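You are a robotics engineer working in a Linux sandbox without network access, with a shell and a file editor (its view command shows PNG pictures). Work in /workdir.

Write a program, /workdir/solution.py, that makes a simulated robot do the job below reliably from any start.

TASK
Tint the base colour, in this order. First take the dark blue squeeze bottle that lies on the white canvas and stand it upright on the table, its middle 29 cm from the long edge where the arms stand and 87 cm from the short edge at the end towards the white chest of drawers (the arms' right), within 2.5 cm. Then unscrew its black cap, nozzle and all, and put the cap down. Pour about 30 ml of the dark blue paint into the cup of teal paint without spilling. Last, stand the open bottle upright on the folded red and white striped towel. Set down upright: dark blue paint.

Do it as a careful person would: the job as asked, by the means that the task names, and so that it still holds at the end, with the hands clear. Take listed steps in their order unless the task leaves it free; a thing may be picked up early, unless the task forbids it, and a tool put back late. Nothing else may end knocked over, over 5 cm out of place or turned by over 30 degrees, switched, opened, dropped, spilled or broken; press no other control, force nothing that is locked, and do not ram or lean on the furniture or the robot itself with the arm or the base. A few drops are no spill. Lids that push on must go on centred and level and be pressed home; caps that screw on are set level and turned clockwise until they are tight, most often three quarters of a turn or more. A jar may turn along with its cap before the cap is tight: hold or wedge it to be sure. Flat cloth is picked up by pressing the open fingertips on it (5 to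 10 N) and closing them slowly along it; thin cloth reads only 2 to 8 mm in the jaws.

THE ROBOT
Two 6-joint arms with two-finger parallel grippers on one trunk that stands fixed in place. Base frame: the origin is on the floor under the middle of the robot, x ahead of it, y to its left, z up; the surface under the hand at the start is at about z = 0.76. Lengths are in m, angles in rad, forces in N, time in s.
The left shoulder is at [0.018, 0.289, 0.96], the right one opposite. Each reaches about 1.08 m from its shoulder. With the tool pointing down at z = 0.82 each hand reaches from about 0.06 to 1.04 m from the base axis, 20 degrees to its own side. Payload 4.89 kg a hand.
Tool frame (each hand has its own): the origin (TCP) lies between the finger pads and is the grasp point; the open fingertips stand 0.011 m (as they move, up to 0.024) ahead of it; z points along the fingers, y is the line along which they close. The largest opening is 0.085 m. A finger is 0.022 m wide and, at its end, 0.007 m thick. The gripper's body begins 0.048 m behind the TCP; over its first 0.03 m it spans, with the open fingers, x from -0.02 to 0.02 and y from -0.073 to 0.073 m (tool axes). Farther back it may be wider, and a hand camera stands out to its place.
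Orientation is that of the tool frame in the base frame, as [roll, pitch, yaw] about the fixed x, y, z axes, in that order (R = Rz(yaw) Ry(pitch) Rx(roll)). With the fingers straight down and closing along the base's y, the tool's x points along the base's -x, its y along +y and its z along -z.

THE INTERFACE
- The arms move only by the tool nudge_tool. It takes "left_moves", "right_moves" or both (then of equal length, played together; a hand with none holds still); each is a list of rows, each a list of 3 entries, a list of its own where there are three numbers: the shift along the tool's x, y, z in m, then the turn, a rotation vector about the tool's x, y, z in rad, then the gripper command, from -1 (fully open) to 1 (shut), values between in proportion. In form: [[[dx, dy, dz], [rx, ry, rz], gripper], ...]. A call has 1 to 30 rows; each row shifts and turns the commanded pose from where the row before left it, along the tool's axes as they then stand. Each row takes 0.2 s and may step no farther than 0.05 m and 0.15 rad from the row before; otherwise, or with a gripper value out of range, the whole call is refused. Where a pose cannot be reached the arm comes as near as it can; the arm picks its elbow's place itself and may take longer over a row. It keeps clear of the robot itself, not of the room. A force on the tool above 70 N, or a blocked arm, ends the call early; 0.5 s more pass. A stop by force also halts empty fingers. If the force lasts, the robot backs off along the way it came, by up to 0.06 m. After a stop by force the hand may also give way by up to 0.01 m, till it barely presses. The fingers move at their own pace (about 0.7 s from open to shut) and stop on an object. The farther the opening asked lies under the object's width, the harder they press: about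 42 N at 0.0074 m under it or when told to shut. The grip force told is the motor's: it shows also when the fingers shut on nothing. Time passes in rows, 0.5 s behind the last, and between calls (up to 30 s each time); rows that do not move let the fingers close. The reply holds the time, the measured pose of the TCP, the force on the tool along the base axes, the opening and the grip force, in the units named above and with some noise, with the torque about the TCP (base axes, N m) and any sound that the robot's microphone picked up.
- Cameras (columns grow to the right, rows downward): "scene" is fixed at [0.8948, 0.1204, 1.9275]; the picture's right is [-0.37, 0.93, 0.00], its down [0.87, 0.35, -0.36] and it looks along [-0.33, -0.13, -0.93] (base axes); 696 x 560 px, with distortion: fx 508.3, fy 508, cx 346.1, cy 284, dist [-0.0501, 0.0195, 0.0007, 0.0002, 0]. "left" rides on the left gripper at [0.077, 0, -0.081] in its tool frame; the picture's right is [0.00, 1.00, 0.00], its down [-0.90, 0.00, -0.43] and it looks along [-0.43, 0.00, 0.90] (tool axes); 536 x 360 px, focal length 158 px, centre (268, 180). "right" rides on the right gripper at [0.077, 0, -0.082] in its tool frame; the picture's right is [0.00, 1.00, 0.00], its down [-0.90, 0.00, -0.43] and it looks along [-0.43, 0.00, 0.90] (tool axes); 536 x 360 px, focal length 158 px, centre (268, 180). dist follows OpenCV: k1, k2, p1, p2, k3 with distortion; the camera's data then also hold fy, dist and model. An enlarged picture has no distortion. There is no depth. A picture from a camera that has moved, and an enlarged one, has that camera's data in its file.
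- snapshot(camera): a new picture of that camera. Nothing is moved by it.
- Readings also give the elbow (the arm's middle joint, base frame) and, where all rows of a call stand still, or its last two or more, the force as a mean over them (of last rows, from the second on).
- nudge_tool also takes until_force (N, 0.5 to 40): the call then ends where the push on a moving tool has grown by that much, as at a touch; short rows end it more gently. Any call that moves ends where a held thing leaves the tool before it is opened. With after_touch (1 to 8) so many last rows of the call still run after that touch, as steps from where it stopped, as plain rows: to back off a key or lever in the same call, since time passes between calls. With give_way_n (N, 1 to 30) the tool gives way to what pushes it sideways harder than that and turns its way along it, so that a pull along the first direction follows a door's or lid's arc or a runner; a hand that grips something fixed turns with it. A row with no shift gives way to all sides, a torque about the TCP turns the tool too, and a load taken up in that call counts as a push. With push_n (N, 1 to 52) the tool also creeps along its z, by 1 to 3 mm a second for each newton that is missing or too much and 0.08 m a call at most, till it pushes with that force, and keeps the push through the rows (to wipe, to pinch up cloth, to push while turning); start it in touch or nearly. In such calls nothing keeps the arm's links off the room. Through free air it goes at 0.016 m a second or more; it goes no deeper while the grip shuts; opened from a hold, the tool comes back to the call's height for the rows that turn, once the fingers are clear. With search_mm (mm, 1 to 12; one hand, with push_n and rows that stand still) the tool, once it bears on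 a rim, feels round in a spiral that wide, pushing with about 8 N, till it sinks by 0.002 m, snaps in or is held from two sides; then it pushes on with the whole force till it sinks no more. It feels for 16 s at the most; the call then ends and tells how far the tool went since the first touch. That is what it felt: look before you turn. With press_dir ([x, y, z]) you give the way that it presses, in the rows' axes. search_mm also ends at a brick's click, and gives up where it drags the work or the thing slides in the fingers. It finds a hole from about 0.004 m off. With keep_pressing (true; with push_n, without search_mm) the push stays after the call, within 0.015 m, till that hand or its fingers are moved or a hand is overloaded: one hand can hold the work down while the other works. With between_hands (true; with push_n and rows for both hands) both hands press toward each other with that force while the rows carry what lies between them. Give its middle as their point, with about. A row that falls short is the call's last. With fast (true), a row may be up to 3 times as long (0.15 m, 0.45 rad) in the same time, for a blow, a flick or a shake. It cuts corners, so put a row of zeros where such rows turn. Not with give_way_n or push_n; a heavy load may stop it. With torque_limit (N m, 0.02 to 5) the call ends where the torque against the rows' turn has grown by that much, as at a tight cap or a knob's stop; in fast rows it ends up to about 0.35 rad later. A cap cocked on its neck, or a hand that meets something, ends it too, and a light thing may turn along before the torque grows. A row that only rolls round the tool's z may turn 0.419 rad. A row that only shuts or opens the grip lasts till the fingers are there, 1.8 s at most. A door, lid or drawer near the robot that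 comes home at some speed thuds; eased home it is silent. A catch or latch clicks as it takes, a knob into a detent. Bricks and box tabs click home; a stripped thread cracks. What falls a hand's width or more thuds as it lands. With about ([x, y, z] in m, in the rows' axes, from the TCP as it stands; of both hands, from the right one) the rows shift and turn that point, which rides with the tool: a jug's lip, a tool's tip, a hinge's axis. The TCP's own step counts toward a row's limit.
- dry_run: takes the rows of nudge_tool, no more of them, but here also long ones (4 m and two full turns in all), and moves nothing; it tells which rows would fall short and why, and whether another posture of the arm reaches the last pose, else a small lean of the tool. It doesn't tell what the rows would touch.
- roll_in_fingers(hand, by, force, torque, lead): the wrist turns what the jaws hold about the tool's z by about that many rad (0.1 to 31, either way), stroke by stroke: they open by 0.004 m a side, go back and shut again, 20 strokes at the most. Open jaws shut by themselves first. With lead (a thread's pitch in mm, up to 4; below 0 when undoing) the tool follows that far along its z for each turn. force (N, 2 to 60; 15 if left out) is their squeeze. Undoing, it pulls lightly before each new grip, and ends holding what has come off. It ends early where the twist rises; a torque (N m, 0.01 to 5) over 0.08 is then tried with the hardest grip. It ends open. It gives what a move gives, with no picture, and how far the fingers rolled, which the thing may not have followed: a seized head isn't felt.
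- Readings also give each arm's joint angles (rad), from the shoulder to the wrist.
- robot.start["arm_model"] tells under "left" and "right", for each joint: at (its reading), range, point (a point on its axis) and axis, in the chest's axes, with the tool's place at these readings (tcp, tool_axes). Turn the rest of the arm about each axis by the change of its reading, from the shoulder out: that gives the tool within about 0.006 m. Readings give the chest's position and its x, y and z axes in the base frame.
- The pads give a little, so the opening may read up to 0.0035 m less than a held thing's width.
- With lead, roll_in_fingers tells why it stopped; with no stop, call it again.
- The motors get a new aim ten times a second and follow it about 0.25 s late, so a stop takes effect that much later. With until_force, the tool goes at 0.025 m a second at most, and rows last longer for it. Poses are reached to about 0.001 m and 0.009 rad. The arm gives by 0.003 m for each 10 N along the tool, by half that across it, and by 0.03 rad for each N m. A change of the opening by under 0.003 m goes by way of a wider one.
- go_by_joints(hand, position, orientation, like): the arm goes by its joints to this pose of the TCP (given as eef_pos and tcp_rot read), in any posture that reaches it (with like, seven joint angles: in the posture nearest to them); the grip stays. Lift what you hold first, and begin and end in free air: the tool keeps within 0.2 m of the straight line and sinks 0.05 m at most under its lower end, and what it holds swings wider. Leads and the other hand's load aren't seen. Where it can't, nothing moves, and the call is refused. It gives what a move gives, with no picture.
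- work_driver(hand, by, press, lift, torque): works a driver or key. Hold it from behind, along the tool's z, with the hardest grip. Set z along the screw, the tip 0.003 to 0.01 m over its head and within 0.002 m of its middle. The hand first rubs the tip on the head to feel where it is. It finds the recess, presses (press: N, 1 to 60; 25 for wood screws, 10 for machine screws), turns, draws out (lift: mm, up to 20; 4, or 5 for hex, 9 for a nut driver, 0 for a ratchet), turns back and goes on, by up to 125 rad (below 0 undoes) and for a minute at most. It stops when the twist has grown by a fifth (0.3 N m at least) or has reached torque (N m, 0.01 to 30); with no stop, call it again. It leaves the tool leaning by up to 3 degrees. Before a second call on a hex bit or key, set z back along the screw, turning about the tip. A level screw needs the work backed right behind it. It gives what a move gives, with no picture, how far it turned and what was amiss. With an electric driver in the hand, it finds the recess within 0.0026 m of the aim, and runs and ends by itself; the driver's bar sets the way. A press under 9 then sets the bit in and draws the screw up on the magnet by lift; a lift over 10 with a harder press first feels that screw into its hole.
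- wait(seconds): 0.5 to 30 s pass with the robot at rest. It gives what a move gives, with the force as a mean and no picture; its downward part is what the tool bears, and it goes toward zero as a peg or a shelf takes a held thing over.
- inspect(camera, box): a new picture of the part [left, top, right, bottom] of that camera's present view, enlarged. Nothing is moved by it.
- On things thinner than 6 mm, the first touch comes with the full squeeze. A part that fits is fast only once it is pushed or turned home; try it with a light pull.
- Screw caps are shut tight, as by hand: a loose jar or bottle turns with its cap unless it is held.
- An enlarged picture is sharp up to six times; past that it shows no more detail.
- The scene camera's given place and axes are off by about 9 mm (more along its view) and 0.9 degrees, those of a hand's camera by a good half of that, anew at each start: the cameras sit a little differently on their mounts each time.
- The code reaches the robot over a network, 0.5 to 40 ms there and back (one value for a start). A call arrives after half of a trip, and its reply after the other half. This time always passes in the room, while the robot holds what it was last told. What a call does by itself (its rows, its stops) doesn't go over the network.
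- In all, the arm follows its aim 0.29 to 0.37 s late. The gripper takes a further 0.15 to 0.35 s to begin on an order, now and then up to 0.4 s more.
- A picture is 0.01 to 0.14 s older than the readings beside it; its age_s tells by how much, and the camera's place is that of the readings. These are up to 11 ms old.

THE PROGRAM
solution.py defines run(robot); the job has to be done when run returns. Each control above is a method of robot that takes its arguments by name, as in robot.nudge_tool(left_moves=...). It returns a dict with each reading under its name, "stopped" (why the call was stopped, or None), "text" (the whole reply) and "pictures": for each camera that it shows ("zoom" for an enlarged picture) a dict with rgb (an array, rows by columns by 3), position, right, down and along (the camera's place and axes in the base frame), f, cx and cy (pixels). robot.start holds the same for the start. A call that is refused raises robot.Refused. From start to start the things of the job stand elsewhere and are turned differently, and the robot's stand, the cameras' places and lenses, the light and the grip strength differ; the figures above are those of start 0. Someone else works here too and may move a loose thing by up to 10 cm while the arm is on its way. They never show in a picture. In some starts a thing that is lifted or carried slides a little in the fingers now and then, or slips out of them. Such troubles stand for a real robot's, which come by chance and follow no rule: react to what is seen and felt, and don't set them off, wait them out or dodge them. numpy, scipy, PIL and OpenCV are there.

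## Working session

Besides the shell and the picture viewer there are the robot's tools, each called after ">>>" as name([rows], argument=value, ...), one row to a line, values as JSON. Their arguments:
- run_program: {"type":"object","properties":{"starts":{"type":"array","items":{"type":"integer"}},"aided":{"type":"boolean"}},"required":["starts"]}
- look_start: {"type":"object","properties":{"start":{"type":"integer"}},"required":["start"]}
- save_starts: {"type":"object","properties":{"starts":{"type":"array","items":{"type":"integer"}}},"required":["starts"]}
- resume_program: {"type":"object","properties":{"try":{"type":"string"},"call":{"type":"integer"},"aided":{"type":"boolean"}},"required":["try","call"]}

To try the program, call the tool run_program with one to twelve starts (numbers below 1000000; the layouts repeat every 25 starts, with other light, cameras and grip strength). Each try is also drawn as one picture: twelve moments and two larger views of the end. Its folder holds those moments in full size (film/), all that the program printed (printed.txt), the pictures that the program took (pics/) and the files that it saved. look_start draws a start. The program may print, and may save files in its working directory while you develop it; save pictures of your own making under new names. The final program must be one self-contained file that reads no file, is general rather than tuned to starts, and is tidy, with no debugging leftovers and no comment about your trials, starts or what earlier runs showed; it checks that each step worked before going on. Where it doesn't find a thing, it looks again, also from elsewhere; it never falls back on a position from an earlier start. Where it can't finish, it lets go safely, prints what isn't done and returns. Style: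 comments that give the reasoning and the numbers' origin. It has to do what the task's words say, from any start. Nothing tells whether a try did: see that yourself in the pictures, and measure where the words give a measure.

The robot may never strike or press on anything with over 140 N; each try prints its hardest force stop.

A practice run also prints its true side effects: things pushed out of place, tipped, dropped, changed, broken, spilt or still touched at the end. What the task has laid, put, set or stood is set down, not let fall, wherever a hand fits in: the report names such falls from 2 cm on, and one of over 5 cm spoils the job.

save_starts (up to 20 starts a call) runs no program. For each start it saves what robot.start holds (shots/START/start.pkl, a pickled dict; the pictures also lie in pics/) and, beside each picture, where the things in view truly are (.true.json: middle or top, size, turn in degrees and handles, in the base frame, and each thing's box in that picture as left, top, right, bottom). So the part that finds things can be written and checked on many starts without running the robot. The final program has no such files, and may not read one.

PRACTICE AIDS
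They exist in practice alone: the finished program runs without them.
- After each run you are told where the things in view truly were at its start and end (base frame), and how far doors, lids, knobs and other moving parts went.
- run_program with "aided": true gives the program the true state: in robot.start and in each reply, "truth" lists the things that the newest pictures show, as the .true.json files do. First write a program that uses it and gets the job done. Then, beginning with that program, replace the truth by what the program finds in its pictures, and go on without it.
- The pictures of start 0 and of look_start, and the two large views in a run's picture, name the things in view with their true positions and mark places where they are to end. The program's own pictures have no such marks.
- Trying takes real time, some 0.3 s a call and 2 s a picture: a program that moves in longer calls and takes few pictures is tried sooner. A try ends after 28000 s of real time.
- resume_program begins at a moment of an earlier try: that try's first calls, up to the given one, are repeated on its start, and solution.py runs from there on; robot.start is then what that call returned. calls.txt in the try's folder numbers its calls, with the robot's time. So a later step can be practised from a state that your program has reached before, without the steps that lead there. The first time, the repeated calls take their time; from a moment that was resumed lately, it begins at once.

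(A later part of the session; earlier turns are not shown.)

```bash
cd /workdir; sed -n 1,420p solution.py
```

```text
"""Tint the base colour.

The right hand takes the dark blue bottle off the canvas, stands it on the mark and holds it while the
left hand unscrews the cap and puts it down. The right hand then pours, while the left hand's camera
reads the paint's level in the cup, and stands the bottle on the towel. Everything is located in
pictures; every path is first tried on a ball model of the arms. Units: m, rad, N, s, ml.
"""
from collections import namedtuple
from copy import copy
from itertools import product

import cv2
import numpy as np
from scipy.ndimage import gaussian_filter1d, map_coordinates, maximum_filter1d
from scipy.spatial.transform import Rotation

deg = np.radians
UP = np.array([0.0, 0.0, 1.0])

# ---- What the task gives.
TABLE_Z = 0.76                      # only a guide: every set-down is by touch
MARK_FROM_LONG_EDGE, MARK_FROM_SHORT_EDGE = 0.29, 0.87
DOSE, LEEWAY = 30.0, 3.5            # less than the leeway is not topped up: that could not be done finer
FULL_OPENING = 0.085
PAD_HALF_WIDTH, PAD_THICKNESS = 0.011, 0.007

# ---- Sizes of the things, measured in enlarged pictures. Lengths on the bottle count from its foot.
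RADIUS = 0.0218
BODY = np.array([(0.0, 0.0185), (0.001, 0.0205), (0.0035, RADIUS), (0.094, RADIUS), (0.099, 0.0208),
                 (0.104, 0.0178), (0.108, 0.0132)])                                  # (length, radius)
CAP = np.array([(0.111, 0.0118), (0.1245, 0.0118)])
NOZZLE = np.array([(0.115, 0.009), (0.149, 0.003)])                                  # a cone inside cap and nozzle
MOUTH, MOUTH_RADIUS = 0.122, 0.009
NECK = np.array([(0.111, MOUTH_RADIUS), (MOUTH, MOUTH_RADIUS)])
CUP_HEIGHT, CUP_RADIUS = 0.112, 0.045
PAINT_HEIGHT, PAINT_RADIUS, CUP_TAPER = 0.087, 0.0386, 0.14     # one ring of the inner wall, and its slope
MENISCUS = 0.0007       # the still paint's edge climbs the wall by so much; the first drops shake it down
TRICKLE = 1.6           # ml a second, when the tilt grows by half a degree at a time
TOWEL_SIDE, TOWEL_HEIGHT = 0.16, 0.018
CANVAS_HEIGHT = 0.088
EDGE_INSET = 0.005      # seen from above, the table's bright top ends this far inside its edges

# ---- How the bottle is held.
GRIP_AT = 0.052         # at its centre of mass, so that its weight does not swivel it between the pads
LEAN = deg(30)          # the fingers point this far towards its foot. Upright, the hand then slants down
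#                         by as much: wrist and camera stay off the table, the wrist off its singularity
SLIDE = 0.025           # room kept under the carried bottle, in case it slides down in the fingers
HOVER = 0.042           # a set-down is felt from this height on: the slide, and a clearance


class Trouble(Exception):
    """A step did not work out, but a new look and another attempt may mend it."""


class Lost(Trouble):
    """What the hand held has left it."""


class OutOfReach(Trouble):
    """This hand has no clear way to where it is needed."""


class GiveUp(Exception):
    """The job cannot be finished."""


# ======================================================================================== geometry

Pose = namedtuple("Pose", "p R")


def unit(v):
    return v / np.linalg.norm(v)


def rotation(vector):
    return cv2.Rodrigues(np.asarray(vector, float))[0]


def turn_of(R):
    return Rotation.from_matrix(R).as_rotvec()


def flat(heading):
    """The level unit vector with this heading."""
    return np.array([np.cos(heading), np.sin(heading), 0.0])


def heading_of(v):
    return np.arctan2(v[1], v[0])


def wrap(angle):
    return (angle + np.pi) % (2 * np.pi) - np.pi


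def at_height(point, z):
    return np.array([point[0], point[1], z])


def apart(a, b):
    """The distance seen from above."""
    return float(np.hypot(a[0] - b[0], a[1] - b[1]))


def shifted(pose, by):
    return Pose(pose.p + by, pose.R)


def backed(pose, by):
    """The pose drawn back along the fingers."""
    return shifted(pose, -by * pose.R[:, 2])


def fanned(first, step, count):
    """Angles to try: the first, then ever farther to either side of it."""
    return [first + step * k * sign for k in range(count + 1) for sign in ((-1, 1) if k else (1,))]


def pointing(heading, slant):
    """The tool's axes when it points along a heading, slanting down; its camera is below or behind."""
    z = flat(heading) * np.cos(slant) - UP * np.sin(slant)
    y = np.cross(UP, flat(heading))
    return np.column_stack([np.cross(y, z), y, z])


STRAIGHT_DOWN = pointing(0.0, np.pi / 2)


def fingertip(opening):
    """How far the fingertips stand ahead of the TCP: 11 mm open, 24 mm shut, on the arc of a 57 mm link."""
    return 0.011 + 0.0572 * (np.sqrt(1 - (opening / 2 / 0.0572 - 0.103) ** 2) - 0.768)


class Bottle(namedtuple("Bottle", "foot axis")):
    """The middle of a bottle's foot and the direction towards its cap, in the base or in a tool frame."""

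    def at(self, length):
        return self.foot + length * self.axis

    def reversed(self):
        """The bottle with its body in the same place and its cap at the other end."""
        return Bottle(self.at(0.1), -self.axis)

    def in_base(self, pose):
        return Bottle(pose.p + pose.R @ self.foot, pose.R @ self.axis)

    @property
    def tilt(self):
        return float(np.arccos(np.clip(self.axis[2], -1, 1)))

    @property
    def stands(self):
        return self.tilt < deg(45)

    def balls(self, slide=0.0):
        """Balls (x, y, z, radius) round the bottle, and round its foot after a slide, as far as it stands."""
        lowest = 0.02 - slide * max(self.axis[2], 0)
        return np.array([[*self.at(s), r] for s, r in ((lowest, 0.026), (0.02, 0.026), (0.055, 0.026),
                                                       (0.09, 0.026), (0.118, 0.014), (0.142, 0.01))])


def grip(lean=LEAN, ahead=0.007):
    """A bottle in the tool frame. With its axis 7 mm ahead of the TCP the palm is clear of it and the
    fingertips stay 3 mm above what it lies on."""
    axis = np.array([-np.cos(lean), 0.0, -np.sin(lean)])
    return Bottle(np.array([0.0, 0.0, ahead]) - GRIP_AT * axis, axis)


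def lean_of(held):
    return float(np.arcsin(-held.axis[2]))


def holding(held, point, heading, tilt=0.0, length=0.0, roll=0.0):
    """The tool pose that brings the held bottle's axis, at this length, to a point, with the bottle
    tilted from upright towards the heading and the hand rolled about its axis."""
    def frame(axis, across):
        across = unit(across - axis * (across @ axis))
        return np.column_stack([axis, across, np.cross(axis, across)])

    axis = UP * np.cos(tilt) + flat(heading) * np.sin(tilt)
    across = rotation(axis * roll) @ np.cross(UP, flat(heading))
    R = frame(axis, across) @ frame(held.axis, np.array([0.0, 1.0, 0.0])).T
    return Pose(point - R @ held.at(length), R)


def pouring(held, cup, heading, tilt):
    """The tool pose for a tilt over the cup. The lip stays 5 mm past the cup's middle, because a slow
    stream clings to the neck and leaves it farther back, and just so high that whatever of the bottle is
    within 7 cm behind the lip clears the rim: with room for a slide at first, by 14 mm once it pours."""
    back = np.linspace(0, MOUTH, 62)
    below = np.interp(MOUTH - back, [0.094, 0.112], [RADIUS - MOUTH_RADIUS, 0.001])
    behind = back * np.sin(tilt) - below * np.cos(tilt)
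    drop = (back * np.cos(tilt) + below * np.sin(tilt))[behind < 0.07].max()
    margin = np.interp(tilt, deg([0, 45, 70]), [SLIDE + 0.032, SLIDE + 0.005, 0.014])
    lip = at_height(cup, TABLE_Z + CUP_HEIGHT + drop + margin) + 0.005 * flat(heading)
    mouth = lip + MOUTH_RADIUS * (UP * np.sin(tilt) - flat(heading) * np.cos(tilt))
    return holding(held, mouth, heading, tilt, MOUTH)


def over_lying(bottle, lean, roll, opening):
    """The deepest grasp of a lying bottle that keeps the fingertips off its support, and the hold it gives."""
    heading = heading_of(bottle.axis)
    R = holding(grip(lean), bottle.foot, heading, np.pi / 2, roll=roll).R
    corners = [R @ (x, side * (w / 2 + PAD_THICKNESS), fingertip(w)) for w in (opening, 2 * RADIUS)
               for x in (-PAD_HALF_WIDTH, PAD_HALF_WIDTH) for side in (-1, 1)]
    spare = 0.001 if roll else 0.003        # a rolled hand has only 6 mm of pad to spare for the bottle
    held = grip(lean, max(0.007, (min(c[2] for c in corners) + RADIUS - spare) / R[2, 2]))
    return holding(held, bottle.at(GRIP_AT), heading, np.pi / 2, GRIP_AT, roll), held


# ======================================================================================== the arms

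Plan = namedtuple("Plan", "margin poses q")     # the least clearance on the way, the way, the last joints
NO_PLAN = Plan(-1.0, [], None)
MAST_RADIUS = 0.04                              # of the post between the shoulders, as far as dry_run shuns it
ROOMY, TIGHT = 0.025, 0.006                     # a clearance that ends the search, and the least allowed


def best_of(options, enough=ROOMY):
    """The first of (margin, ...) options with enough room, else the roomiest one, if that will do."""
    best = None
    for option in options:
        if option[0] >= enough:
            return option
        if option[0] >= TIGHT and (best is None or option[0] > best[0] + 0.002):
            best = option
    return best


def ball_gap(a, b):
    return float((np.linalg.norm(a[:, None, :3] - b[None, :, :3], axis=2) - a[:, None, 3] - b[None, :, 3]).min())


class Room:
    """Where things are, as far as they have been seen, and how far a set of balls is from them."""

    def __init__(self):
        self.long_edge = self.short_edge = self.canvas_edge = None      # an x, a y and an x
        self.mark = self.cup = self.towel = self.cap = self.bottle = None

    def on_table(self, point):
        """Whether a point is over the free strip of the table, between its long edge and the canvas."""
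        return self.long_edge < point[0] < (self.canvas_edge or 2) and 0 < point[1] - self.short_edge < 2

    def support(self, point):
        """The height of what is under a point, or None off the table."""
        if self.canvas_edge is not None and 0 <= point[0] - self.canvas_edge < 0.35:
            return TABLE_Z + CANVAS_HEIGHT
        if self.towel is not None and apart(point, self.towel) < 0.55 * TOWEL_SIDE:
            return TABLE_Z + TOWEL_HEIGHT
        return TABLE_Z if self.on_table(point) else None

    def patches(self, near, size):
        """Eight places on the table that are free this far round, the nearest to a point first."""
        taken = [(self.cup, CUP_RADIUS + 0.04), (self.towel, 0.72 * TOWEL_SIDE), (self.cap, 0.04)]
        steps = 0.06 * np.arange(-6, 7)
        places = [at_height(near, TABLE_Z) + (x, y, 0) for x in steps for y in steps
                  if self.long_edge + size + 0.03 < near[0] + x < self.canvas_edge - size - 0.03]
        free = [place for place in places if all(at is None or apart(place, at) > r + size for at, r in taken)]
        return sorted(free, key=lambda place: apart(place, near))[:8]

    def boxes(self, skip):
        """(low corner, high corner, allowance): the allowance is for level tops, whose height is well known."""
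        boxes = [((-0.1, -0.56, 0), (0.17, 0.56, 0.81), 0.0),           # the robot's beam
                 ((self.long_edge or 0.2, -2, 0), (2, 2, TABLE_Z), 0.015)]
        if self.short_edge is not None:
            # The chest of drawers is beyond the short edge; tall supplies stand in the far corner.
            boxes.append(((-2, -2, 0), (2, self.short_edge - 0.10, 1.2), 0.0))
            boxes.append(((self.long_edge + 0.5, -2, 0), (2, self.short_edge + 0.3, 1.07), 0.0))
        if self.canvas_edge is not None:
            top = TABLE_Z + CANVAS_HEIGHT + (0 if "row" in skip else 2 * RADIUS)
            boxes.append(((self.canvas_edge, -2, 0), (2, 2, top), 0.015 if "row" in skip else 0.005))
        posts = {"cup": (self.cup, CUP_RADIUS, CUP_HEIGHT), "cap": (self.cap, 0.015, 0.045),
                 "towel": (self.towel, 0.6 * TOWEL_SIDE, TOWEL_HEIGHT)}
        for name, (place, r, height) in posts.items():
            if place is not None and name not in skip:
                boxes.append(((place[0] - r, place[1] - r, 0), (place[0] + r, place[1] + r, TABLE_Z + height),
                              0.015 if name == "towel" else 0.0))
        return [np.array(column, float) for column in zip(*boxes)]

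    def clearance(self, balls, skip=()):
        low, high, allowance = self.boxes(skip)
        centres = balls[:, None, :3]
        outside = np.maximum(np.maximum(low - centres, centres - high), 0)
        gaps = np.linalg.norm(outside, axis=2) - balls[:, None, 3]
        gap = np.minimum(gaps + allowance, 3 * gaps).min()
        if self.bottle is not None and "bottle" not in skip:
            gap = min(gap, ball_gap(balls, self.bottle.balls()))
        return float(gap)


class Link:
    """The robot's controls and its newest readings."""

    def __init__(self, robot):
        self.robot, self.readings = robot, robot.start

    def call(self, control, **arguments):
        try:
            reply = getattr(self.robot, control)(**arguments)
        except self.robot.Refused as refusal:
            self.readings = self.robot.wait(seconds=0.5)      # a call that was broken off may have moved an arm
            raise Trouble(f"{control} was refused ({refusal})") from None
        if "t" in reply:
            self.readings = reply
        return reply


class Arm:
    """One arm: its model, the planning of its paths and its moves."""

    JOINTS = [0, 1, 3, 4, 5, 6]         # of the seven readings; the third belongs to no joint
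    CAMERA = np.array([0.077, 0.0, -0.081])
    CAMERA_TILT = np.arcsin(0.43)
    # Balls round the hand (x, y, z, radius in the tool frame): wrist, body, palm, camera, a box, knuckles.
    HAND = np.array([(0, 0, -0.2, 0.043), (0, 0, -0.16, 0.043), (0, 0, -0.122, 0.043), (0, 0, -0.078, 0.03),
                     (0.083, 0, -0.1, 0.021), (-0.042, 0, -0.103, 0.027),
                     (0, 0.058, -0.078, 0.022), (0, -0.058, -0.078, 0.022)])

    def __init__(self, link, room, name):
        self.link, self.room, self.name = link, room, name
        self.other = None
        self.opening = FULL_OPENING     # as ordered
        self.holds = None               # the width of what it holds
        self.held = None                # the bottle in the tool frame, if that is what it holds
        self.missed = []                # aims that it fell short of, and that are not planned with again
        self.mount = np.zeros(4)        # the camera's error: a shift in its own axes, and a roll
        start = link.readings
        model, chest = start["arm_model"][name], np.array(start["chest axes"]).T
        self.q0, self.limits = np.array(model["at"])[self.JOINTS], np.array(model["range"])[self.JOINTS]
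        self.limits[2] = 0.15, 2.78     # the elbow: short of stretched, and of the fold that dry_run objects to
        self.points = np.array(model["point"])[self.JOINTS] @ chest.T + start["chest position"]
        self.axes = np.array([unit(chest @ a) for a in np.array(model["axis"])[self.JOINTS]])
        self.tool = Pose(chest @ model["tcp"] + start["chest position"],
                         Rotation.from_matrix(chest @ np.array(model["tool_axes"]).T).as_matrix())
        self.base = self.points[0]
        self.side = np.sign(self.base[1])               # 1 for the left arm, -1 for the right one
        self.first_pose, self.first_view = self.pose, View(start["pictures"][name])

    # ---- readings

    def read(self, what):
        return self.link.readings[f"{self.name}_{what}"]

    @property
    def pose(self):
        return Pose(np.array(self.read("eef_pos")), Rotation.from_euler("xyz", self.read("tcp_rot")).as_matrix())

    @property
    def q(self):
        return np.array(self.read("joint angles"))[self.JOINTS]

    @property
    def gap(self):
        return self.read("finger_gap")

    @property
    def bottle(self):
        return self.held and self.held.in_base(self.pose)

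    # ---- model

    def chain(self, q):
        """The tool's pose, and a point and the direction of each joint's axis."""
        R, t, points, axes = np.eye(3), np.zeros(3), [], []
        for point, axis, angle in zip(self.points, self.axes, q - self.q0):
            point, axis = R @ point + t, R @ axis
            points.append(point)
            axes.append(axis)
            turn = rotation(axis * angle)
            R, t = turn @ R, turn @ (t - point) + point
        return Pose(R @ self.tool.p + t, R @ self.tool.R), np.array(points), np.array(axes)

    def solve(self, pose, q):
        """The joints for a pose that is near the one of q (damped Newton steps), or None."""
        for _ in range(12):
            now, points, axes = self.chain(q)
            error = np.r_[pose.p - now.p, 0.3 * cv2.Rodrigues(pose.R @ now.R.T)[0].ravel()]
            if np.linalg.norm(error) < 5e-4:
                return q
            J = np.vstack([np.cross(axes, now.p - points).T, 0.3 * axes.T])
            step = J.T @ np.linalg.solve(J @ J.T + 1e-5 * np.eye(6), error)
            q = q + step * min(1.0, 0.4 / np.abs(step).max())
        return None

    def balls(self, q, opening):
        """Balls round the upper arm, round the rest of the arm with the hand, and round the fingers."""
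        pose, (_, shoulder, elbow, wrist1, wrist2, wrist3), _ = self.chain(q)

        def row(a, b, count, radius):
            return np.column_stack([np.linspace(a, b, count), np.full(count, radius)])

        def placed(balls):
            return np.column_stack([balls[:, :3] @ pose.R.T + pose.p, balls[:, 3]])

        fingers = np.array([(0, side * (opening / 2 + y), fingertip(opening) + z, r) for side in (-1, 1)
                            for y, z, r in ((0.005, -0.011, 0.012), (0.007, -0.03, 0.013), (0.022, -0.054, 0.019))])
        return (row(shoulder, elbow + wrist2 - wrist1, 7, 0.065),
                np.vstack([row(elbow, wrist1, 8, 0.052), row(wrist1, wrist2, 4, 0.052),
                           row(wrist2, wrist3, 3, 0.052), placed(self.HAND)]),
                placed(fingers))

    def body(self, q=None):
        return np.vstack(self.balls(self.q if q is None else q, self.gap))

    def between(self, a, b):
        """The pose at a share of the way from a to b. The turn is split into a heading and a tilt from
        straight down, so that an upright bottle stays upright, and the heading goes round on the side away
        from the last joint's stop, which lies opposite the arm's direction."""
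        def numbers(pose):
            x, y, z, w = Rotation.from_matrix(pose.R @ STRAIGHT_DOWN.T).as_quat()
            outward = heading_of(pose.p - self.base)
            heading = outward + wrap(2 * np.arctan2(z, w) - outward)
            return np.r_[pose.p, heading, turn_of(rotation(-heading * UP) @ pose.R @ STRAIGHT_DOWN.T)]

        first, change = numbers(a), numbers(b) - numbers(a)
        if np.linalg.norm(turn_of(a.R.T @ b.R)) < 0.2:
            change[3] = wrap(change[3])
```

>>> run_program(starts=[600,601,602,603,604,605,606,607,608,609,610,611], aided=false)

```text
start 600: the program ran to its end; ended at 210 s after 141 calls; force stops 0; side effects: none; picture: runs/035_start600/film.png
truly, at the start (base frame, m): dark blue paint bottle middle [0.926, -0.041, 0.87], turned -92.0 degrees; table middle top [0.755, 0.05, 0.76], turned -90.0 degrees; paint cup middle [0.553, -0.346, 0.816], turned -87.0 degrees; folded tea towel middle [0.65, 0.181, 0.768], turned -136.0 degrees
truly, at the end (base frame, m): dark blue paint bottle middle [0.647, 0.179, 0.837], turned -36.0 degrees; table middle top [0.755, 0.05, 0.76], turned -90.0 degrees; paint cup middle [0.553, -0.346, 0.816], turned -87.0 degrees; folded tea towel middle [0.65, 0.181, 0.768], turned -136.0 degrees; gold paint bottle middle [0.923, 0.097, 0.87], turned -91.0 degrees; cream paint bottle middle [0.924, 0.053, 0.87], turned -91.0 degrees; green paint bottle middle [0.923, 0.009, 0.87], turned -91.0 degrees; teal paint bottle middle [0.924, 0.142, 0.87], turned -91.0 degrees; dark blue paint bottle nozzle middle [0.742, 0.312, 0.785], turned to 0.0 degrees (shut 0.0, open 180.0); dark blue paint bottle cap middle [0.742, 0.312, 0.767], turned -15.0 degrees;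 gold paint bottle cap middle [0.98, 0.096, 0.87], turned -91.0 degrees; cream paint bottle cap middle [0.981, 0.052, 0.87], turned -91.0 degrees; green paint bottle cap middle [0.98, 0.008, 0.87], turned -91.0 degrees; teal paint bottle cap middle [0.981, 0.141, 0.87], turned -91.0 degrees; gold paint bottle nozzle middle [0.998, 0.096, 0.87], turned to 0.0 degrees (shut 0.0, open 180.0); cream paint bottle nozzle middle [0.999, 0.052, 0.87], turned to 0.0 degrees (shut 0.0, open 180.0)
truly, parts that move: white paint scale tare button slides from 0 (shut) to 2 (open) mm: -0 at the start, -0 to -0 on the way, -0 at the end; teal paint bottle nozzle turns from 0 (shut) to 180 (open) degrees: 0 at the start, 0 to 0 on the way, 0 at the end; gold paint bottle nozzle turns from 0 (shut) to 180 (open) degrees: -0 at the start, -0 to -0 on the way, 0 at the end; dark blue paint bottle nozzle turns from 0 (shut) to 180 (open) degrees: 0 at the start, 0 to 0 on the way, 0 at the end; green paint bottle nozzle turns from 0 (shut) to 180 (open) degrees: 0 at the start, 0 to 0 on the way, 0 at the end; cream paint bottle nozzle turns from 0 (shut) to 180 (open) degrees: 0 at the start, 0 to 0 on the way, 0 at the end
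The bottle stands at x 0.713, y 0.006: 0.290 m from the long edge and 0.873 m from the short one.
Done; about 30 ml were poured.

start 601: the program ran to its end; ended at 209 s after 146 calls; force stops 0; side effects: none; picture: runs/035_start601/film.png
truly, at the start (base frame, m): dark blue paint bottle middle [0.876, -0.041, 0.87], turned -92.0 degrees; table middle top [0.705, 0.05, 0.76], turned -90.0 degrees; paint cup middle [0.52, -0.274, 0.816], turned 4.0 degrees; folded tea towel middle [0.502, 0.26, 0.768], turned -84.0 degrees; teal paint bottle middle [0.874, 0.142, 0.87], turned -91.0 degrees; gold paint bottle middle [0.873, 0.097, 0.87], turned -91.0 degrees; cream paint bottle middle [0.874, 0.053, 0.87], turned -91.0 degrees
truly, at the end (base frame, m): dark blue paint bottle middle [0.506, 0.258, 0.837], turned -26.0 degrees; table middle top [0.705, 0.05, 0.76], turned -90.0 degrees; paint cup middle [0.52, -0.274, 0.816], turned 4.0 degrees; folded tea towel middle [0.502, 0.26, 0.768], turned -84.0 degrees; dark blue paint bottle nozzle middle [0.697, 0.136, 0.785], turned to 0.0 degrees (shut 0.0, open 180.0); dark blue paint bottle cap middle [0.697, 0.136, 0.767], turned -5.0 degrees; teal paint bottle middle [0.874, 0.142, 0.87], turned -91.0 degrees; gold paint bottle middle [0.873, 0.097, 0.87], turned -91.0 degrees; cream paint bottle middle [0.874, 0.053, 0.87], turned -91.0 degrees; green paint bottle middle [0.873, 0.009, 0.87], turned -91.0 degrees; teal paint bottle cap middle [0.931, 0.141, 0.87], turned -91.0 degrees; gold paint bottle cap middle [0.93, 0.096, 0.87], turned -91.0 degrees
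truly, parts that move: white paint scale tare button slides from 0 (shut) to 2 (open) mm: -0 at the start, -0 to -0 on the way, -0 at the end; dark blue paint bottle nozzle turns from 0 (shut) to 180 (open) degrees: 0 at the start, 0 to 0 on the way, 0 at the end; green paint bottle nozzle turns from 0 (shut) to 180 (open) degrees: 0 at the start, 0 to 0 on the way, 0 at the end; cream paint bottle nozzle turns from 0 (shut) to 180 (open) degrees: 0 at the start, 0 to 0 on the way, 0 at the end; gold paint bottle nozzle turns from 0 (shut) to 180 (open) degrees: -0 at the start, -0 to -0 on the way, 0 at the end; teal paint bottle nozzle turns from 0 (shut) to 180 (open) degrees: 0 at the start, 0 to 0 on the way, 0 at the end
The bottle stands at x 0.667, y 0.007: 0.289 m from the long edge and 0.871 m from the short one.
Done; about 29 ml were poured.

start 602: the program ran to its end; ended at 255 s after 172 calls; force stops 0; side effects: none; picture: runs/035_start602/film.png
truly, at the start (base frame, m): dark blue paint bottle middle [0.926, -0.041, 0.87], turned -92.0 degrees; table middle top [0.755, 0.05, 0.76], turned -90.0 degrees; paint cup middle [0.662, -0.231, 0.816], turned -15.0 degrees; folded tea towel middle [0.535, 0.322, 0.768], turned 99.0 degrees
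truly, at the end (base frame, m): dark blue paint bottle middle [0.533, 0.327, 0.837], turned -129.0 degrees; table middle top [0.755, 0.05, 0.76], turned -90.0 degrees; paint cup middle [0.662, -0.231, 0.816], turned -15.0 degrees; folded tea towel middle [0.535, 0.322, 0.768], turned 99.0 degrees; dark blue paint bottle nozzle middle [0.741, 0.134, 0.785], turned to 0.0 degrees (shut 0.0, open 180.0); dark blue paint bottle cap middle [0.741, 0.134, 0.767], turned -69.0 degrees; teal paint bottle middle [0.924, 0.142, 0.87], turned -91.0 degrees; gold paint bottle middle [0.923, 0.097, 0.87], turned -91.0 degrees; cream paint bottle middle [0.924, 0.053, 0.87], turned -91.0 degrees
truly, parts that move: white paint scale tare button slides from 0 (shut) to 2 (open) mm: -0 at the start, -0 to -0 on the way, -0 at the end; dark blue paint bottle nozzle turns from 0 (shut) to 180 (open) degrees: 0 at the start, 0 to 0 on the way, 0 at the end; green paint bottle nozzle turns from 0 (shut) to 180 (open) degrees: 0 at the start, 0 to 0 on the way, 0 at the end; cream paint bottle nozzle turns from 0 (shut) to 180 (open) degrees: 0 at the start, 0 to 0 on the way, 0 at the end; gold paint bottle nozzle turns from 0 (shut) to 180 (open) degrees: -0 at the start, -0 to -0 on the way, 0 at the end; teal paint bottle nozzle turns from 0 (shut) to 180 (open) degrees: 0 at the start, 0 to 0 on the way, 0 at the end
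The bottle stands at x 0.712, y 0.005: 0.291 m from the long edge and 0.871 m from the short one.
Done; about 28 ml were poured.

start 603: the program ran to its end; ended at 254 s after 193 calls; force stops 0; side effects: none; picture: runs/035_start603/film.png
truly, at the start (base frame, m): dark blue paint bottle middle [0.826, 0.009, 0.87], turned -92.0 degrees; table middle top [0.655, 0.1, 0.76], turned -90.0 degrees; paint cup middle [0.396, -0.124, 0.816], turned 90.0 degrees; folded tea towel middle [0.473, 0.396, 0.768], turned 136.0 degrees; teal paint bottle middle [0.824, 0.192, 0.87], turned -91.0 degrees; gold paint bottle middle [0.823, 0.147, 0.87], turned -91.0 degrees; teal paint bottle cap middle [0.881, 0.191, 0.87], turned -91.0 degrees; cream paint bottle middle [0.824, 0.103, 0.87], turned -91.0 degrees; teal paint bottle nozzle middle [0.899, 0.19, 0.87], turned to 0.0 degrees (shut 0.0, open 180.0); gold paint bottle cap middle [0.88, 0.146, 0.87], turned -91.0 degrees; stand cup middle [0.788, 0.523, 0.786], turned -80.0 degrees; gold paint bottle nozzle middle [0.899, 0.146, 0.87], turned to -0.0 degrees (shut 0.0, open 180.0); green paint bottle middle [0.823, 0.059, 0.87], turned -91.0 degrees; cream paint bottle cap middle [0.881, 0.102, 0.87], turned -91.0 degrees
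truly, at the end (base frame, m): dark blue paint bottle middle [0.472, 0.399, 0.837], turned -50.0 degrees; table middle top [0.655, 0.1, 0.76], turned -90.0 degrees; paint cup middle [0.396, -0.124, 0.816], turned 90.0 degrees; folded tea towel middle [0.473, 0.396, 0.768], turned 136.0 degrees; dark blue paint bottle nozzle middle [0.646, 0.181, 0.785], turned to 0.0 degrees (shut 0.0, open 180.0); dark blue paint bottle cap middle [0.646, 0.181, 0.767], turned -38.0 degrees; teal paint bottle middle [0.824, 0.192, 0.87], turned -91.0 degrees; gold paint bottle middle [0.823, 0.147, 0.87], turned -91.0 degrees; cream paint bottle middle [0.824, 0.103, 0.87], turned -91.0 degrees; green paint bottle middle [0.823, 0.059, 0.87], turned -91.0 degrees; teal paint bottle cap middle [0.881, 0.191, 0.87], turned -91.0 degrees; stand cup middle [0.788, 0.523, 0.786], turned -80.0 degrees
truly, parts that move: teal paint bottle nozzle turns from 0 (shut) to 180 (open) degrees: 0 at the start, 0 to 0 on the way, 0 at the end; gold paint bottle nozzle turns from 0 (shut) to 180 (open) degrees: -0 at the start, -0 to -0 on the way, 0 at the end; white paint scale tare button slides from 0 (shut) to 2 (open) mm: -0 at the start, -0 to -0 on the way, -0 at the end; dark blue paint bottle nozzle turns from 0 (shut) to 180 (open) degrees: 0 at the start, 0 to 0 on the way, 0 at the end; green paint bottle nozzle turns from 0 (shut) to 180 (open) degrees: 0 at the start, 0 to 0 on the way, 0 at the end; cream paint bottle nozzle turns from 0 (shut) to 180 (open) degrees: 0 at the start, 0 to 0 on the way, 0 at the end
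The bottle stands at x 0.617, y 0.053: 0.291 m from the long edge and 0.870 m from the short one.
Done; about 31 ml were poured.

start 604: the program ran to its end; ended at 214 s after 146 calls; force stops 0; side effects: none; picture: runs/035_start604/film.png
truly, at the start (base frame, m): dark blue paint bottle middle [0.876, -0.041, 0.87], turned -92.0 degrees; table middle top [0.705, 0.05, 0.76], turned -90.0 degrees; paint cup middle [0.453, -0.4, 0.816], turned -24.0 degrees; folded tea towel middle [0.507, 0.333, 0.768], turned -72.0 degrees
truly, at the end (base frame, m): dark blue paint bottle middle [0.509, 0.333, 0.837], turned -29.0 degrees; table middle top [0.705, 0.05, 0.76], turned -90.0 degrees; paint cup middle [0.453, -0.4, 0.816], turned -24.0 degrees; folded tea towel middle [0.507, 0.333, 0.768], turned -72.0 degrees; dark blue paint bottle nozzle middle [0.696, 0.133, 0.785], turned to 0.0 degrees (shut 0.0, open 180.0); dark blue paint bottle cap middle [0.696, 0.133, 0.767], turned -21.0 degrees; teal paint bottle middle [0.874, 0.142, 0.87], turned -91.0 degrees; gold paint bottle middle [0.873, 0.097, 0.87], turned -91.0 degrees; cream paint bottle middle [0.874, 0.053, 0.87], turned -91.0 degrees; green paint bottle middle [0.873, 0.009, 0.87], turned -91.0 degrees
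truly, parts that move: white paint scale tare button slides from 0 (shut) to 2 (open) mm: -0 at the start, -0 to -0 on the way, -0 at the end; dark blue paint bottle nozzle turns from 0 (shut) to 180 (open) degrees: 0 at the start, 0 to 0 on the way, 0 at the end; green paint bottle nozzle turns from 0 (shut) to 180 (open) degrees: 0 at the start, 0 to 0 on the way, 0 at the end; cream paint bottle nozzle turns from 0 (shut) to 180 (open) degrees: 0 at the start, 0 to 0 on the way, 0 at the end; gold paint bottle nozzle turns from 0 (shut) to 180 (open) degrees: -0 at the start, -0 to -0 on the way, 0 at the end; teal paint bottle nozzle turns from 0 (shut) to 180 (open) degrees: 0 at the start, 0 to 0 on the way, 0 at the end
The bottle stands at x 0.667, y 0.002: 0.291 m from the long edge and 0.870 m from the short one.
Done; about 30 ml were poured.

start 605: the program ran to its end; ended at 208 s after 143 calls; force stops 0; side effects: none; picture: runs/035_start605/film.png
truly, at the start (base frame, m): dark blue paint bottle middle [0.876, 0.009, 0.87], turned -92.0 degrees; table middle top [0.705, 0.1, 0.76], turned -90.0 degrees; paint cup middle [0.607, -0.173, 0.816], turned -111.0 degrees; folded tea towel middle [0.47, 0.307, 0.768], turned 154.0 degrees; teal paint bottle middle [0.874, 0.192, 0.87], turned -91.0 degrees; gold paint bottle middle [0.873, 0.147, 0.87], turned -91.0 degrees; cream paint bottle middle [0.874, 0.103, 0.87], turned -91.0 degrees; green paint bottle middle [0.873, 0.059, 0.87], turned -91.0 degrees; teal paint bottle cap middle [0.931, 0.191, 0.87], turned -91.0 degrees; gold paint bottle cap middle [0.93, 0.146, 0.87], turned -91.0 degrees; teal paint bottle nozzle middle [0.949, 0.19, 0.87], turned to 0.0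 degrees (shut 0.0, open 180.0); gold paint bottle nozzle middle [0.949, 0.146, 0.87], turned to -0.0 degrees (shut 0.0, open 180.0); cream paint bottle cap middle [0.931, 0.102, 0.87], turned -91.0 degrees; cream paint bottle nozzle middle [0.95, 0.102, 0.87], turned to 0.0 degrees (shut 0.0, open 180.0); green paint bottle cap middle [0.93, 0.058, 0.87], turned -91.0 degrees; green paint bottle nozzle middle [0.948, 0.057, 0.87], turned to 0.0 degrees (shut 0.0, open 180.0)
truly, at the end (base frame, m): dark blue paint bottle middle [0.47, 0.308, 0.837], turned -152.0 degrees; table middle top [0.705, 0.1, 0.76], turned -90.0 degrees; paint cup middle [0.607, -0.173, 0.816], turned -111.0 degrees; folded tea towel middle [0.47, 0.307, 0.768], turned 154.0 degrees; dark blue paint bottle nozzle middle [0.695, 0.18, 0.785], turned to 0.0 degrees (shut 0.0, open 180.0); dark blue paint bottle cap middle [0.695, 0.18, 0.767], turned -115.0 degrees; teal paint bottle middle [0.874, 0.192, 0.87], turned -91.0 degrees; gold paint bottle middle [0.873, 0.147, 0.87], turned -91.0 degrees; cream paint bottle middle [0.874, 0.103, 0.87], turned -91.0 degrees; green paint bottle middle [0.873, 0.059, 0.87], turned -91.0 degrees
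truly, parts that move: teal paint bottle nozzle turns from 0 (shut) to 180 (open) degrees: 0 at the start, 0 to 0 on the way, 0 at the end; gold paint bottle nozzle turns from 0 (shut) to 180 (open) degrees: -0 at the start, -0 to -0 on the way, 0 at the end; cream paint bottle nozzle turns from 0 (shut) to 180 (open) degrees: 0 at the start, 0 to 0 on the way, 0 at the end; green paint bottle nozzle turns from 0 (shut) to 180 (open) degrees: 0 at the start, 0 to 0 on the way, 0 at the end; white paint scale tare button slides from 0 (shut) to 2 (open) mm: -0 at the start, -0 to -0 on the way, -0 at the end; dark blue paint bottle nozzle turns from 0 (shut) to 180 (open) degrees: 0 at the start, 0 to 0 on the way, 0 at the end
The bottle stands at x 0.667, y 0.051: 0.291 m from the long edge and 0.871 m from the short one.
Done; about 28 ml were poured.

start 606: the program ran to its end; ended at 209 s after 143 calls; force stops 0; side effects: none; picture: runs/035_start606/film.png
truly, at the start (base frame, m): dark blue paint bottle middle [0.876, -0.091, 0.87], turned -92.0 degrees; table middle top [0.705, 0.0, 0.76], turned -90.0 degrees; paint cup middle [0.424, -0.395, 0.816], turned 27.0 degrees; folded tea towel middle [0.455, 0.09, 0.768], turned -11.0 degrees; teal paint bottle middle [0.874, 0.092, 0.87], turned -91.0 degrees; gold paint bottle middle [0.873, 0.047, 0.87], turned -91.0 degrees; cream paint bottle middle [0.874, 0.003, 0.87], turned -91.0 degrees
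truly, at the end (base frame, m): dark blue paint bottle middle [0.456, 0.088, 0.837], turned -20.0 degrees; table middle top [0.705, 0.0, 0.76], turned -90.0 degrees; paint cup middle [0.424, -0.395, 0.816], turned 27.0 degrees; folded tea towel middle [0.455, 0.09, 0.768], turned -11.0 degrees; dark blue paint bottle nozzle middle [0.698, 0.082, 0.785], turned to 0.0 degrees (shut 0.0, open 180.0); dark blue paint bottle cap middle [0.698, 0.082, 0.767], turned -29.0 degrees; green paint bottle middle [0.873, -0.041, 0.87], turned -91.0 degrees; cream paint bottle middle [0.874, 0.003, 0.87], turned -91.0 degrees; gold paint bottle middle [0.873, 0.047, 0.87], turned -91.0 degrees; teal paint bottle middle [0.874, 0.092, 0.87], turned -91.0 degrees
truly, parts that move: white paint scale tare button slides from 0 (shut) to 2 (open) mm: -0 at the start, -0 to -0 on the way, -0 at the end; dark blue paint bottle nozzle turns from 0 (shut) to 180 (open) degrees: 0 at the start, 0 to 0 on the way, 0 at the end; green paint bottle nozzle turns from 0 (shut) to 180 (open) degrees: 0 at the start, 0 to 0 on the way, 0 at the end; cream paint bottle nozzle turns from 0 (shut) to 180 (open) degrees: 0 at the start, 0 to 0 on the way, 0 at the end; gold paint bottle nozzle turns from 0 (shut) to 180 (open) degrees: -0 at the start, -0 to -0 on the way, 0 at the end; teal paint bottle nozzle turns from 0 (shut) to 180 (open) degrees: 0 at the start, 0 to 0 on the way, 0 at the end
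The bottle stands at x 0.669, y -0.043: 0.290 m from the long edge and 0.874 m from the short one.
Done; about 30 ml were poured.

start 607: the program ran to its end; ended at 210 s after 132 calls; force stops 0; side effects: none; picture: runs/035_start607/film.png
truly, at the start (base frame, m): dark blue paint bottle middle [0.876, 0.009, 0.87], turned -92.0 degrees; table middle top [0.705, 0.1, 0.76], turned -90.0 degrees; paint cup middle [0.549, -0.34, 0.816], turned -46.0 degrees; folded tea towel middle [0.503, 0.373, 0.768], turned 170.0 degrees
truly, at the end (base frame, m): dark blue paint bottle middle [0.505, 0.374, 0.837], turned -30.0 degrees; table middle top [0.705, 0.1, 0.76], turned -90.0 degrees; paint cup middle [0.549, -0.34, 0.816], turned -46.0 degrees; folded tea towel middle [0.503, 0.373, 0.768], turned 170.0 degrees; dark blue paint bottle nozzle middle [0.695, 0.183, 0.785], turned to 0.0 degrees (shut 0.0, open 180.0); dark blue paint bottle cap middle [0.695, 0.183, 0.767], turned 2.0 degrees; teal paint bottle middle [0.874, 0.192, 0.87], turned -91.0 degrees; gold paint bottle middle [0.873, 0.147, 0.87], turned -91.0 degrees; cream paint bottle middle [0.874, 0.103, 0.87], turned -91.0 degrees; green paint bottle middle [0.873, 0.059, 0.87], turned -91.0 degrees
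truly, parts that move: white paint scale tare button slides from 0 (shut) to 2 (open) mm: -0 at the start, -0 to -0 on the way, -0 at the end; dark blue paint bottle nozzle turns from 0 (shut) to 180 (open) degrees: 0 at the start, 0 to 0 on the way, 0 at the end; green paint bottle nozzle turns from 0 (shut) to 180 (open) degrees: 0 at the start, 0 to 0 on the way, 0 at the end; cream paint bottle nozzle turns from 0 (shut) to 180 (open) degrees: 0 at the start, 0 to 0 on the way, 0 at the end; gold paint bottle nozzle turns from 0 (shut) to 180 (open) degrees: -0 at the start, -0 to -0 on the way, 0 at the end; teal paint bottle nozzle turns from 0 (shut) to 180 (open) degrees: 0 at the start, 0 to 0 on the way, 0 at the end
The bottle stands at x 0.665, y 0.057: 0.290 m from the long edge and 0.874 m from the short one.
Done; about 28 ml were poured.

start 608: the program ran to its end; ended at 203 s after 140 calls; force stops 0; side effects: none; picture: runs/035_start608/film.png
truly, at the start (base frame, m): dark blue paint bottle middle [0.876, -0.091, 0.87], turned -92.0 degrees; table middle top [0.705, 0.0, 0.76], turned -90.0 degrees; paint cup middle [0.546, -0.271, 0.816], turned 151.0 degrees; folded tea towel middle [0.555, 0.149, 0.768], turned 157.0 degrees; teal paint bottle middle [0.874, 0.092, 0.87], turned -91.0 degrees; gold paint bottle middle [0.873, 0.047, 0.87], turned -91.0 degrees; cream paint bottle middle [0.874, 0.003, 0.87], turned -91.0 degrees
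truly, at the end (base frame, m): dark blue paint bottle middle [0.552, 0.146, 0.837], turned -126.0 degrees; table middle top [0.705, 0.0, 0.76], turned -90.0 degrees; paint cup middle [0.546, -0.271, 0.816], turned 151.0 degrees; folded tea towel middle [0.555, 0.149, 0.768], turned 157.0 degrees; dark blue paint bottle nozzle middle [0.696, 0.084, 0.785], turned to 0.0 degrees (shut 0.0, open 180.0); dark blue paint bottle cap middle [0.696, 0.084, 0.767], turned -135.0 degrees; gold paint bottle middle [0.873, 0.047, 0.87], turned -91.0 degrees; teal paint bottle middle [0.874, 0.092, 0.87], turned -91.0 degrees; cream paint bottle middle [0.874, 0.003, 0.87], turned -91.0 degrees; green paint bottle middle [0.873, -0.041, 0.87], turned -91.0 degrees; gold paint bottle cap middle [0.93, 0.046, 0.87], turned -91.0 degrees; teal paint bottle cap middle [0.931, 0.091, 0.87], turned -91.0 degrees; cream paint bottle cap middle [0.931, 0.002, 0.87], turned -91.0 degrees; green paint bottle cap middle [0.93, -0.042, 0.87], turned -91.0 degrees; gold paint bottle nozzle middle [0.948, 0.046, 0.87], turned to 0.0 degrees (shut 0.0, open 180.0); teal paint bottle nozzle middle [0.949, 0.09, 0.87], turned to 0.0 degrees (shut 0.0, open 180.0)
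truly, parts that move: white paint scale tare button slides from 0 (shut) to 2 (open) mm: -0 at the start, -0 to -0 on the way, -0 at the end; teal paint bottle nozzle turns from 0 (shut) to 180 (open) degrees: 0 at the start, 0 to 0 on the way, 0 at the end; gold paint bottle nozzle turns from 0 (shut) to 180 (open) degrees: -0 at the start, -0 to -0 on the way, 0 at the end; dark blue paint bottle nozzle turns from 0 (shut) to 180 (open) degrees: 0 at the start, 0 to 0 on the way, 0 at the end; green paint bottle nozzle turns from 0 (shut) to 180 (open) degrees: 0 at the start, 0 to 0 on the way, 0 at the end; cream paint bottle nozzle turns from 0 (shut) to 180 (open) degrees: 0 at the start, 0 to 0 on the way, 0 at the end
The bottle stands at x 0.665, y -0.046: 0.290 m from the long edge and 0.871 m from the short one.
Done; about 31 ml were poured.

start 609: the program ran to its end; ended at 28 s after 22 calls; force stops 0; side effects: none; picture: runs/035_start609/film.png
truly, at the start (base frame, m): dark blue paint bottle middle [0.876, -0.041, 0.87], turned -92.0 degrees; table middle top [0.705, 0.05, 0.76], turned -90.0 degrees; paint cup middle [0.435, -0.287, 0.816], turned 33.0 degrees; folded tea towel middle [0.573, 0.16, 0.768], turned -166.0 degrees; teal paint bottle middle [0.874, 0.142, 0.87], turned -91.0 degrees; gold paint bottle middle [0.873, 0.097, 0.87], turned -91.0 degrees; stand cup middle [0.837, -0.375, 0.786], turned -10.0 degrees; cream paint bottle middle [0.874, 0.053, 0.87], turned -91.0 degrees; green paint bottle middle [0.873, 0.009, 0.87], turned -91.0 degrees
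truly, at the end (base frame, m): dark blue paint bottle middle [0.876, -0.041, 0.87], turned -92.0 degrees; table middle top [0.705, 0.05, 0.76], turned -90.0 degrees; paint cup middle [0.435, -0.287, 0.816], turned 33.0 degrees; folded tea towel middle [0.573, 0.16, 0.768], turned -166.0 degrees; white paint scale tare button middle [0.701, -0.814, 0.779], slid to -0.0 (shut 0.0, open 0.002); white paint scale middle [0.78, -0.765, 0.769], turned -90.0 degrees; paint stirrer middle [0.78, -0.615, 0.762], turned -8.0 degrees; stand cup middle [0.837, -0.375, 0.786], turned -10.0 degrees; green paint bottle middle [0.873, 0.009, 0.87], turned -91.0 degrees
truly, parts that move: white paint scale tare button slides from 0 (shut) to 2 (open) mm: -0 at the start, -0 to -0 on the way, -0 at the end; teal paint bottle nozzle turns from 0 (shut) to 180 (open) degrees: 0 at the start, 0 to 0 on the way, 0 at the end; gold paint bottle nozzle turns from 0 (shut) to 180 (open) degrees: -0 at the start, -0 to -0 on the way, -0 at the end; green paint bottle nozzle turns from 0 (shut) to 180 (open) degrees: 0 at the start, 0 to 0 on the way, 0 at the end
Stopped, because the towel is not to be seen. Not done: find the things, stand the bottle on the mark, unscrew the cap, put the cap down, pour the paint, stand the bottle on the towel.

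start 610: the program ran to its end; ended at 205 s after 145 calls; force stops 0; side effects: none; picture: runs/035_start610/film.png
truly, at the start (base frame, m): dark blue paint bottle middle [0.876, -0.091, 0.87], turned -92.0 degrees; table middle top [0.705, 0.0, 0.76], turned -90.0 degrees; paint cup middle [0.467, -0.399, 0.816], turned -60.0 degrees; folded tea towel middle [0.531, 0.101, 0.768], turned 125.0 degrees; stand cup middle [0.837, -0.425, 0.786], turned -10.0 degrees
truly, at the end (base frame, m): dark blue paint bottle middle [0.53, 0.104, 0.837], turned -30.0 degrees; table middle top [0.705, 0.0, 0.76], turned -90.0 degrees; paint cup middle [0.467, -0.399, 0.816], turned -60.0 degrees; folded tea towel middle [0.531, 0.101, 0.768], turned 125.0 degrees; dark blue paint bottle nozzle middle [0.696, 0.082, 0.785], turned to 0.0 degrees (shut 0.0, open 180.0); dark blue paint bottle cap middle [0.696, 0.082, 0.767], turned -27.0 degrees; cream paint bottle middle [0.874, 0.003, 0.87], turned -91.0 degrees; gold paint bottle middle [0.873, 0.047, 0.87], turned -91.0 degrees; green paint bottle middle [0.873, -0.041, 0.87], turned -91.0 degrees; teal paint bottle middle [0.874, 0.092, 0.87], turned -91.0 degrees; cream paint bottle cap middle [0.931, 0.002, 0.87], turned -91.0 degrees; gold paint bottle cap middle [0.93, 0.046, 0.87], turned -91.0 degrees; green paint bottle cap middle [0.93, -0.042, 0.87], turned -91.0 degrees; teal paint bottle cap middle [0.931, 0.091, 0.87], turned -91.0 degrees; cream paint bottle nozzle middle [0.949, 0.002, 0.87], turned to 0.0 degrees (shut 0.0, open 180.0); gold paint bottle nozzle middle [0.948, 0.046, 0.87], turned to 0.0 degrees (shut 0.0, open 180.0)
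truly, parts that move: white paint scale tare button slides from 0 (shut) to 2 (open) mm: -0 at the start, -0 to -0 on the way, -0 at the end; dark blue paint bottle nozzle turns from 0 (shut) to 180 (open) degrees: 0 at the start, 0 to 0 on the way, 0 at the end; green paint bottle nozzle turns from 0 (shut) to 180 (open) degrees: 0 at the start, 0 to 0 on the way, 0 at the end; cream paint bottle nozzle turns from 0 (shut) to 180 (open) degrees: 0 at the start, 0 to 0 on the way, 0 at the end; gold paint bottle nozzle turns from 0 (shut) to 180 (open) degrees: -0 at the start, -0 to -0 on the way, 0 at the end; teal paint bottle nozzle turns from 0 (shut) to 180 (open) degrees: 0 at the start, 0 to 0 on the way, 0 at the end
The bottle stands at x 0.665, y -0.046: 0.290 m from the long edge and 0.871 m from the short one.
Done; about 32 ml were poured.

start 611: the program ran to its end; ended at 281 s after 165 calls; force stops 0; side effects: none; picture: runs/035_start611/film.png
truly, at the start (base frame, m): dark blue paint bottle middle [0.876, -0.091, 0.87], turned -92.0 degrees; table middle top [0.705, 0.0, 0.76], turned -90.0 degrees; paint cup middle [0.541, -0.477, 0.816], turned -9.0 degrees; folded tea towel middle [0.467, 0.346, 0.768], turned -157.0 degrees; teal paint bottle middle [0.874, 0.092, 0.87], turned -91.0 degrees; gold paint bottle middle [0.873, 0.047, 0.87], turned -91.0 degrees; cream paint bottle middle [0.874, 0.003, 0.87], turned -91.0 degrees; green paint bottle middle [0.873, -0.041, 0.87], turned -91.0 degrees
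truly, at the end (base frame, m): dark blue paint bottle middle [0.463, 0.344, 0.837], turned -150.0 degrees; table middle top [0.705, 0.0, 0.76], turned -90.0 degrees; paint cup middle [0.541, -0.477, 0.816], turned -9.0 degrees; folded tea towel middle [0.467, 0.346, 0.768], turned -157.0 degrees; dark blue paint bottle cap middle [0.694, 0.08, 0.773], turned 63.0 degrees; dark blue paint bottle nozzle middle [0.707, 0.067, 0.767], turned to 0.0 degrees (shut 0.0, open 180.0); teal paint bottle middle [0.874, 0.092, 0.87], turned -91.0 degrees
truly, parts that move: white paint scale tare button slides from 0 (shut) to 2 (open) mm: -0 at the start, -0 to -0 on the way, -0 at the end; dark blue paint bottle nozzle turns from 0 (shut) to 180 (open) degrees: 0 at the start, 0 to 0 on the way, 0 at the end; green paint bottle nozzle turns from 0 (shut) to 180 (open) degrees: 0 at the start, 0 to 0 on the way, 0 at the end; cream paint bottle nozzle turns from 0 (shut) to 180 (open) degrees: 0 at the start, 0 to 0 on the way, 0 at the end; gold paint bottle nozzle turns from 0 (shut) to 180 (open) degrees: -0 at the start, -0 to -0 on the way, 0 at the end; teal paint bottle nozzle turns from 0 (shut) to 180 (open) degrees: 0 at the start, 0 to 0 on the way, 0 at the end
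The bottle stands at x 0.666, y -0.049: 0.291 m from the long edge and 0.871 m from the short one.
Trouble: the left hand has lost its hold.
Done; about 28 ml were poured.
```

```bash
cd /workdir; ls runs/035_start609 runs/035_start609/pics; cat runs/035_start609/calls.txt | cut -c1-160; cat runs/035_start609/printed.txt
```

```text
runs/035_start609:
calls.txt
film
film.png
pics
printed.txt
solution.py

runs/035_start609/pics:
000_left.json
000_left.png
000_right.json
000_right.png
000_scene.json
000_scene.png
003_zoom.json
003_zoom.png
007_zoom.json
007_zoom.png
009_zoom.json
009_zoom.png
011_zoom.json
011_zoom.png
012_zoom.json
012_zoom.png
013_zoom.json
013_zoom.png
016_zoom.json
016_zoom.png
018_zoom.json
018_zoom.png
020_zoom.json
020_zoom.png
023_zoom.json
023_zoom.png
026_zoom.json
026_zoom.png
1 1.5 s nudge_tool
2 3.1 s nudge_tool
3 3.2 s inspect
4 4.3 s nudge_tool
5 6.0 s nudge_tool
6 6.0 s inspect
7 7.4 s nudge_tool
8 7.4 s inspect
9 10.7 s nudge_tool
10 10.7 s inspect
11 10.8 s inspect
12 10.8 s inspect
13 12.8 s nudge_tool
14 12.8 s inspect
15 14.7 s nudge_tool
16 14.7 s inspect
17 17.4 s nudge_tool
18 17.4 s inspect
19 21.9 s nudge_tool
20 21.9 s inspect
21 27.9 s nudge_tool
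22 27.9 s inspect
Stopped, because the towel is not to be seen. Not done: find the things, stand the bottle on the mark, unscrew the cap, put the cap down, pour the paint, stand the bottle on the towel.
```

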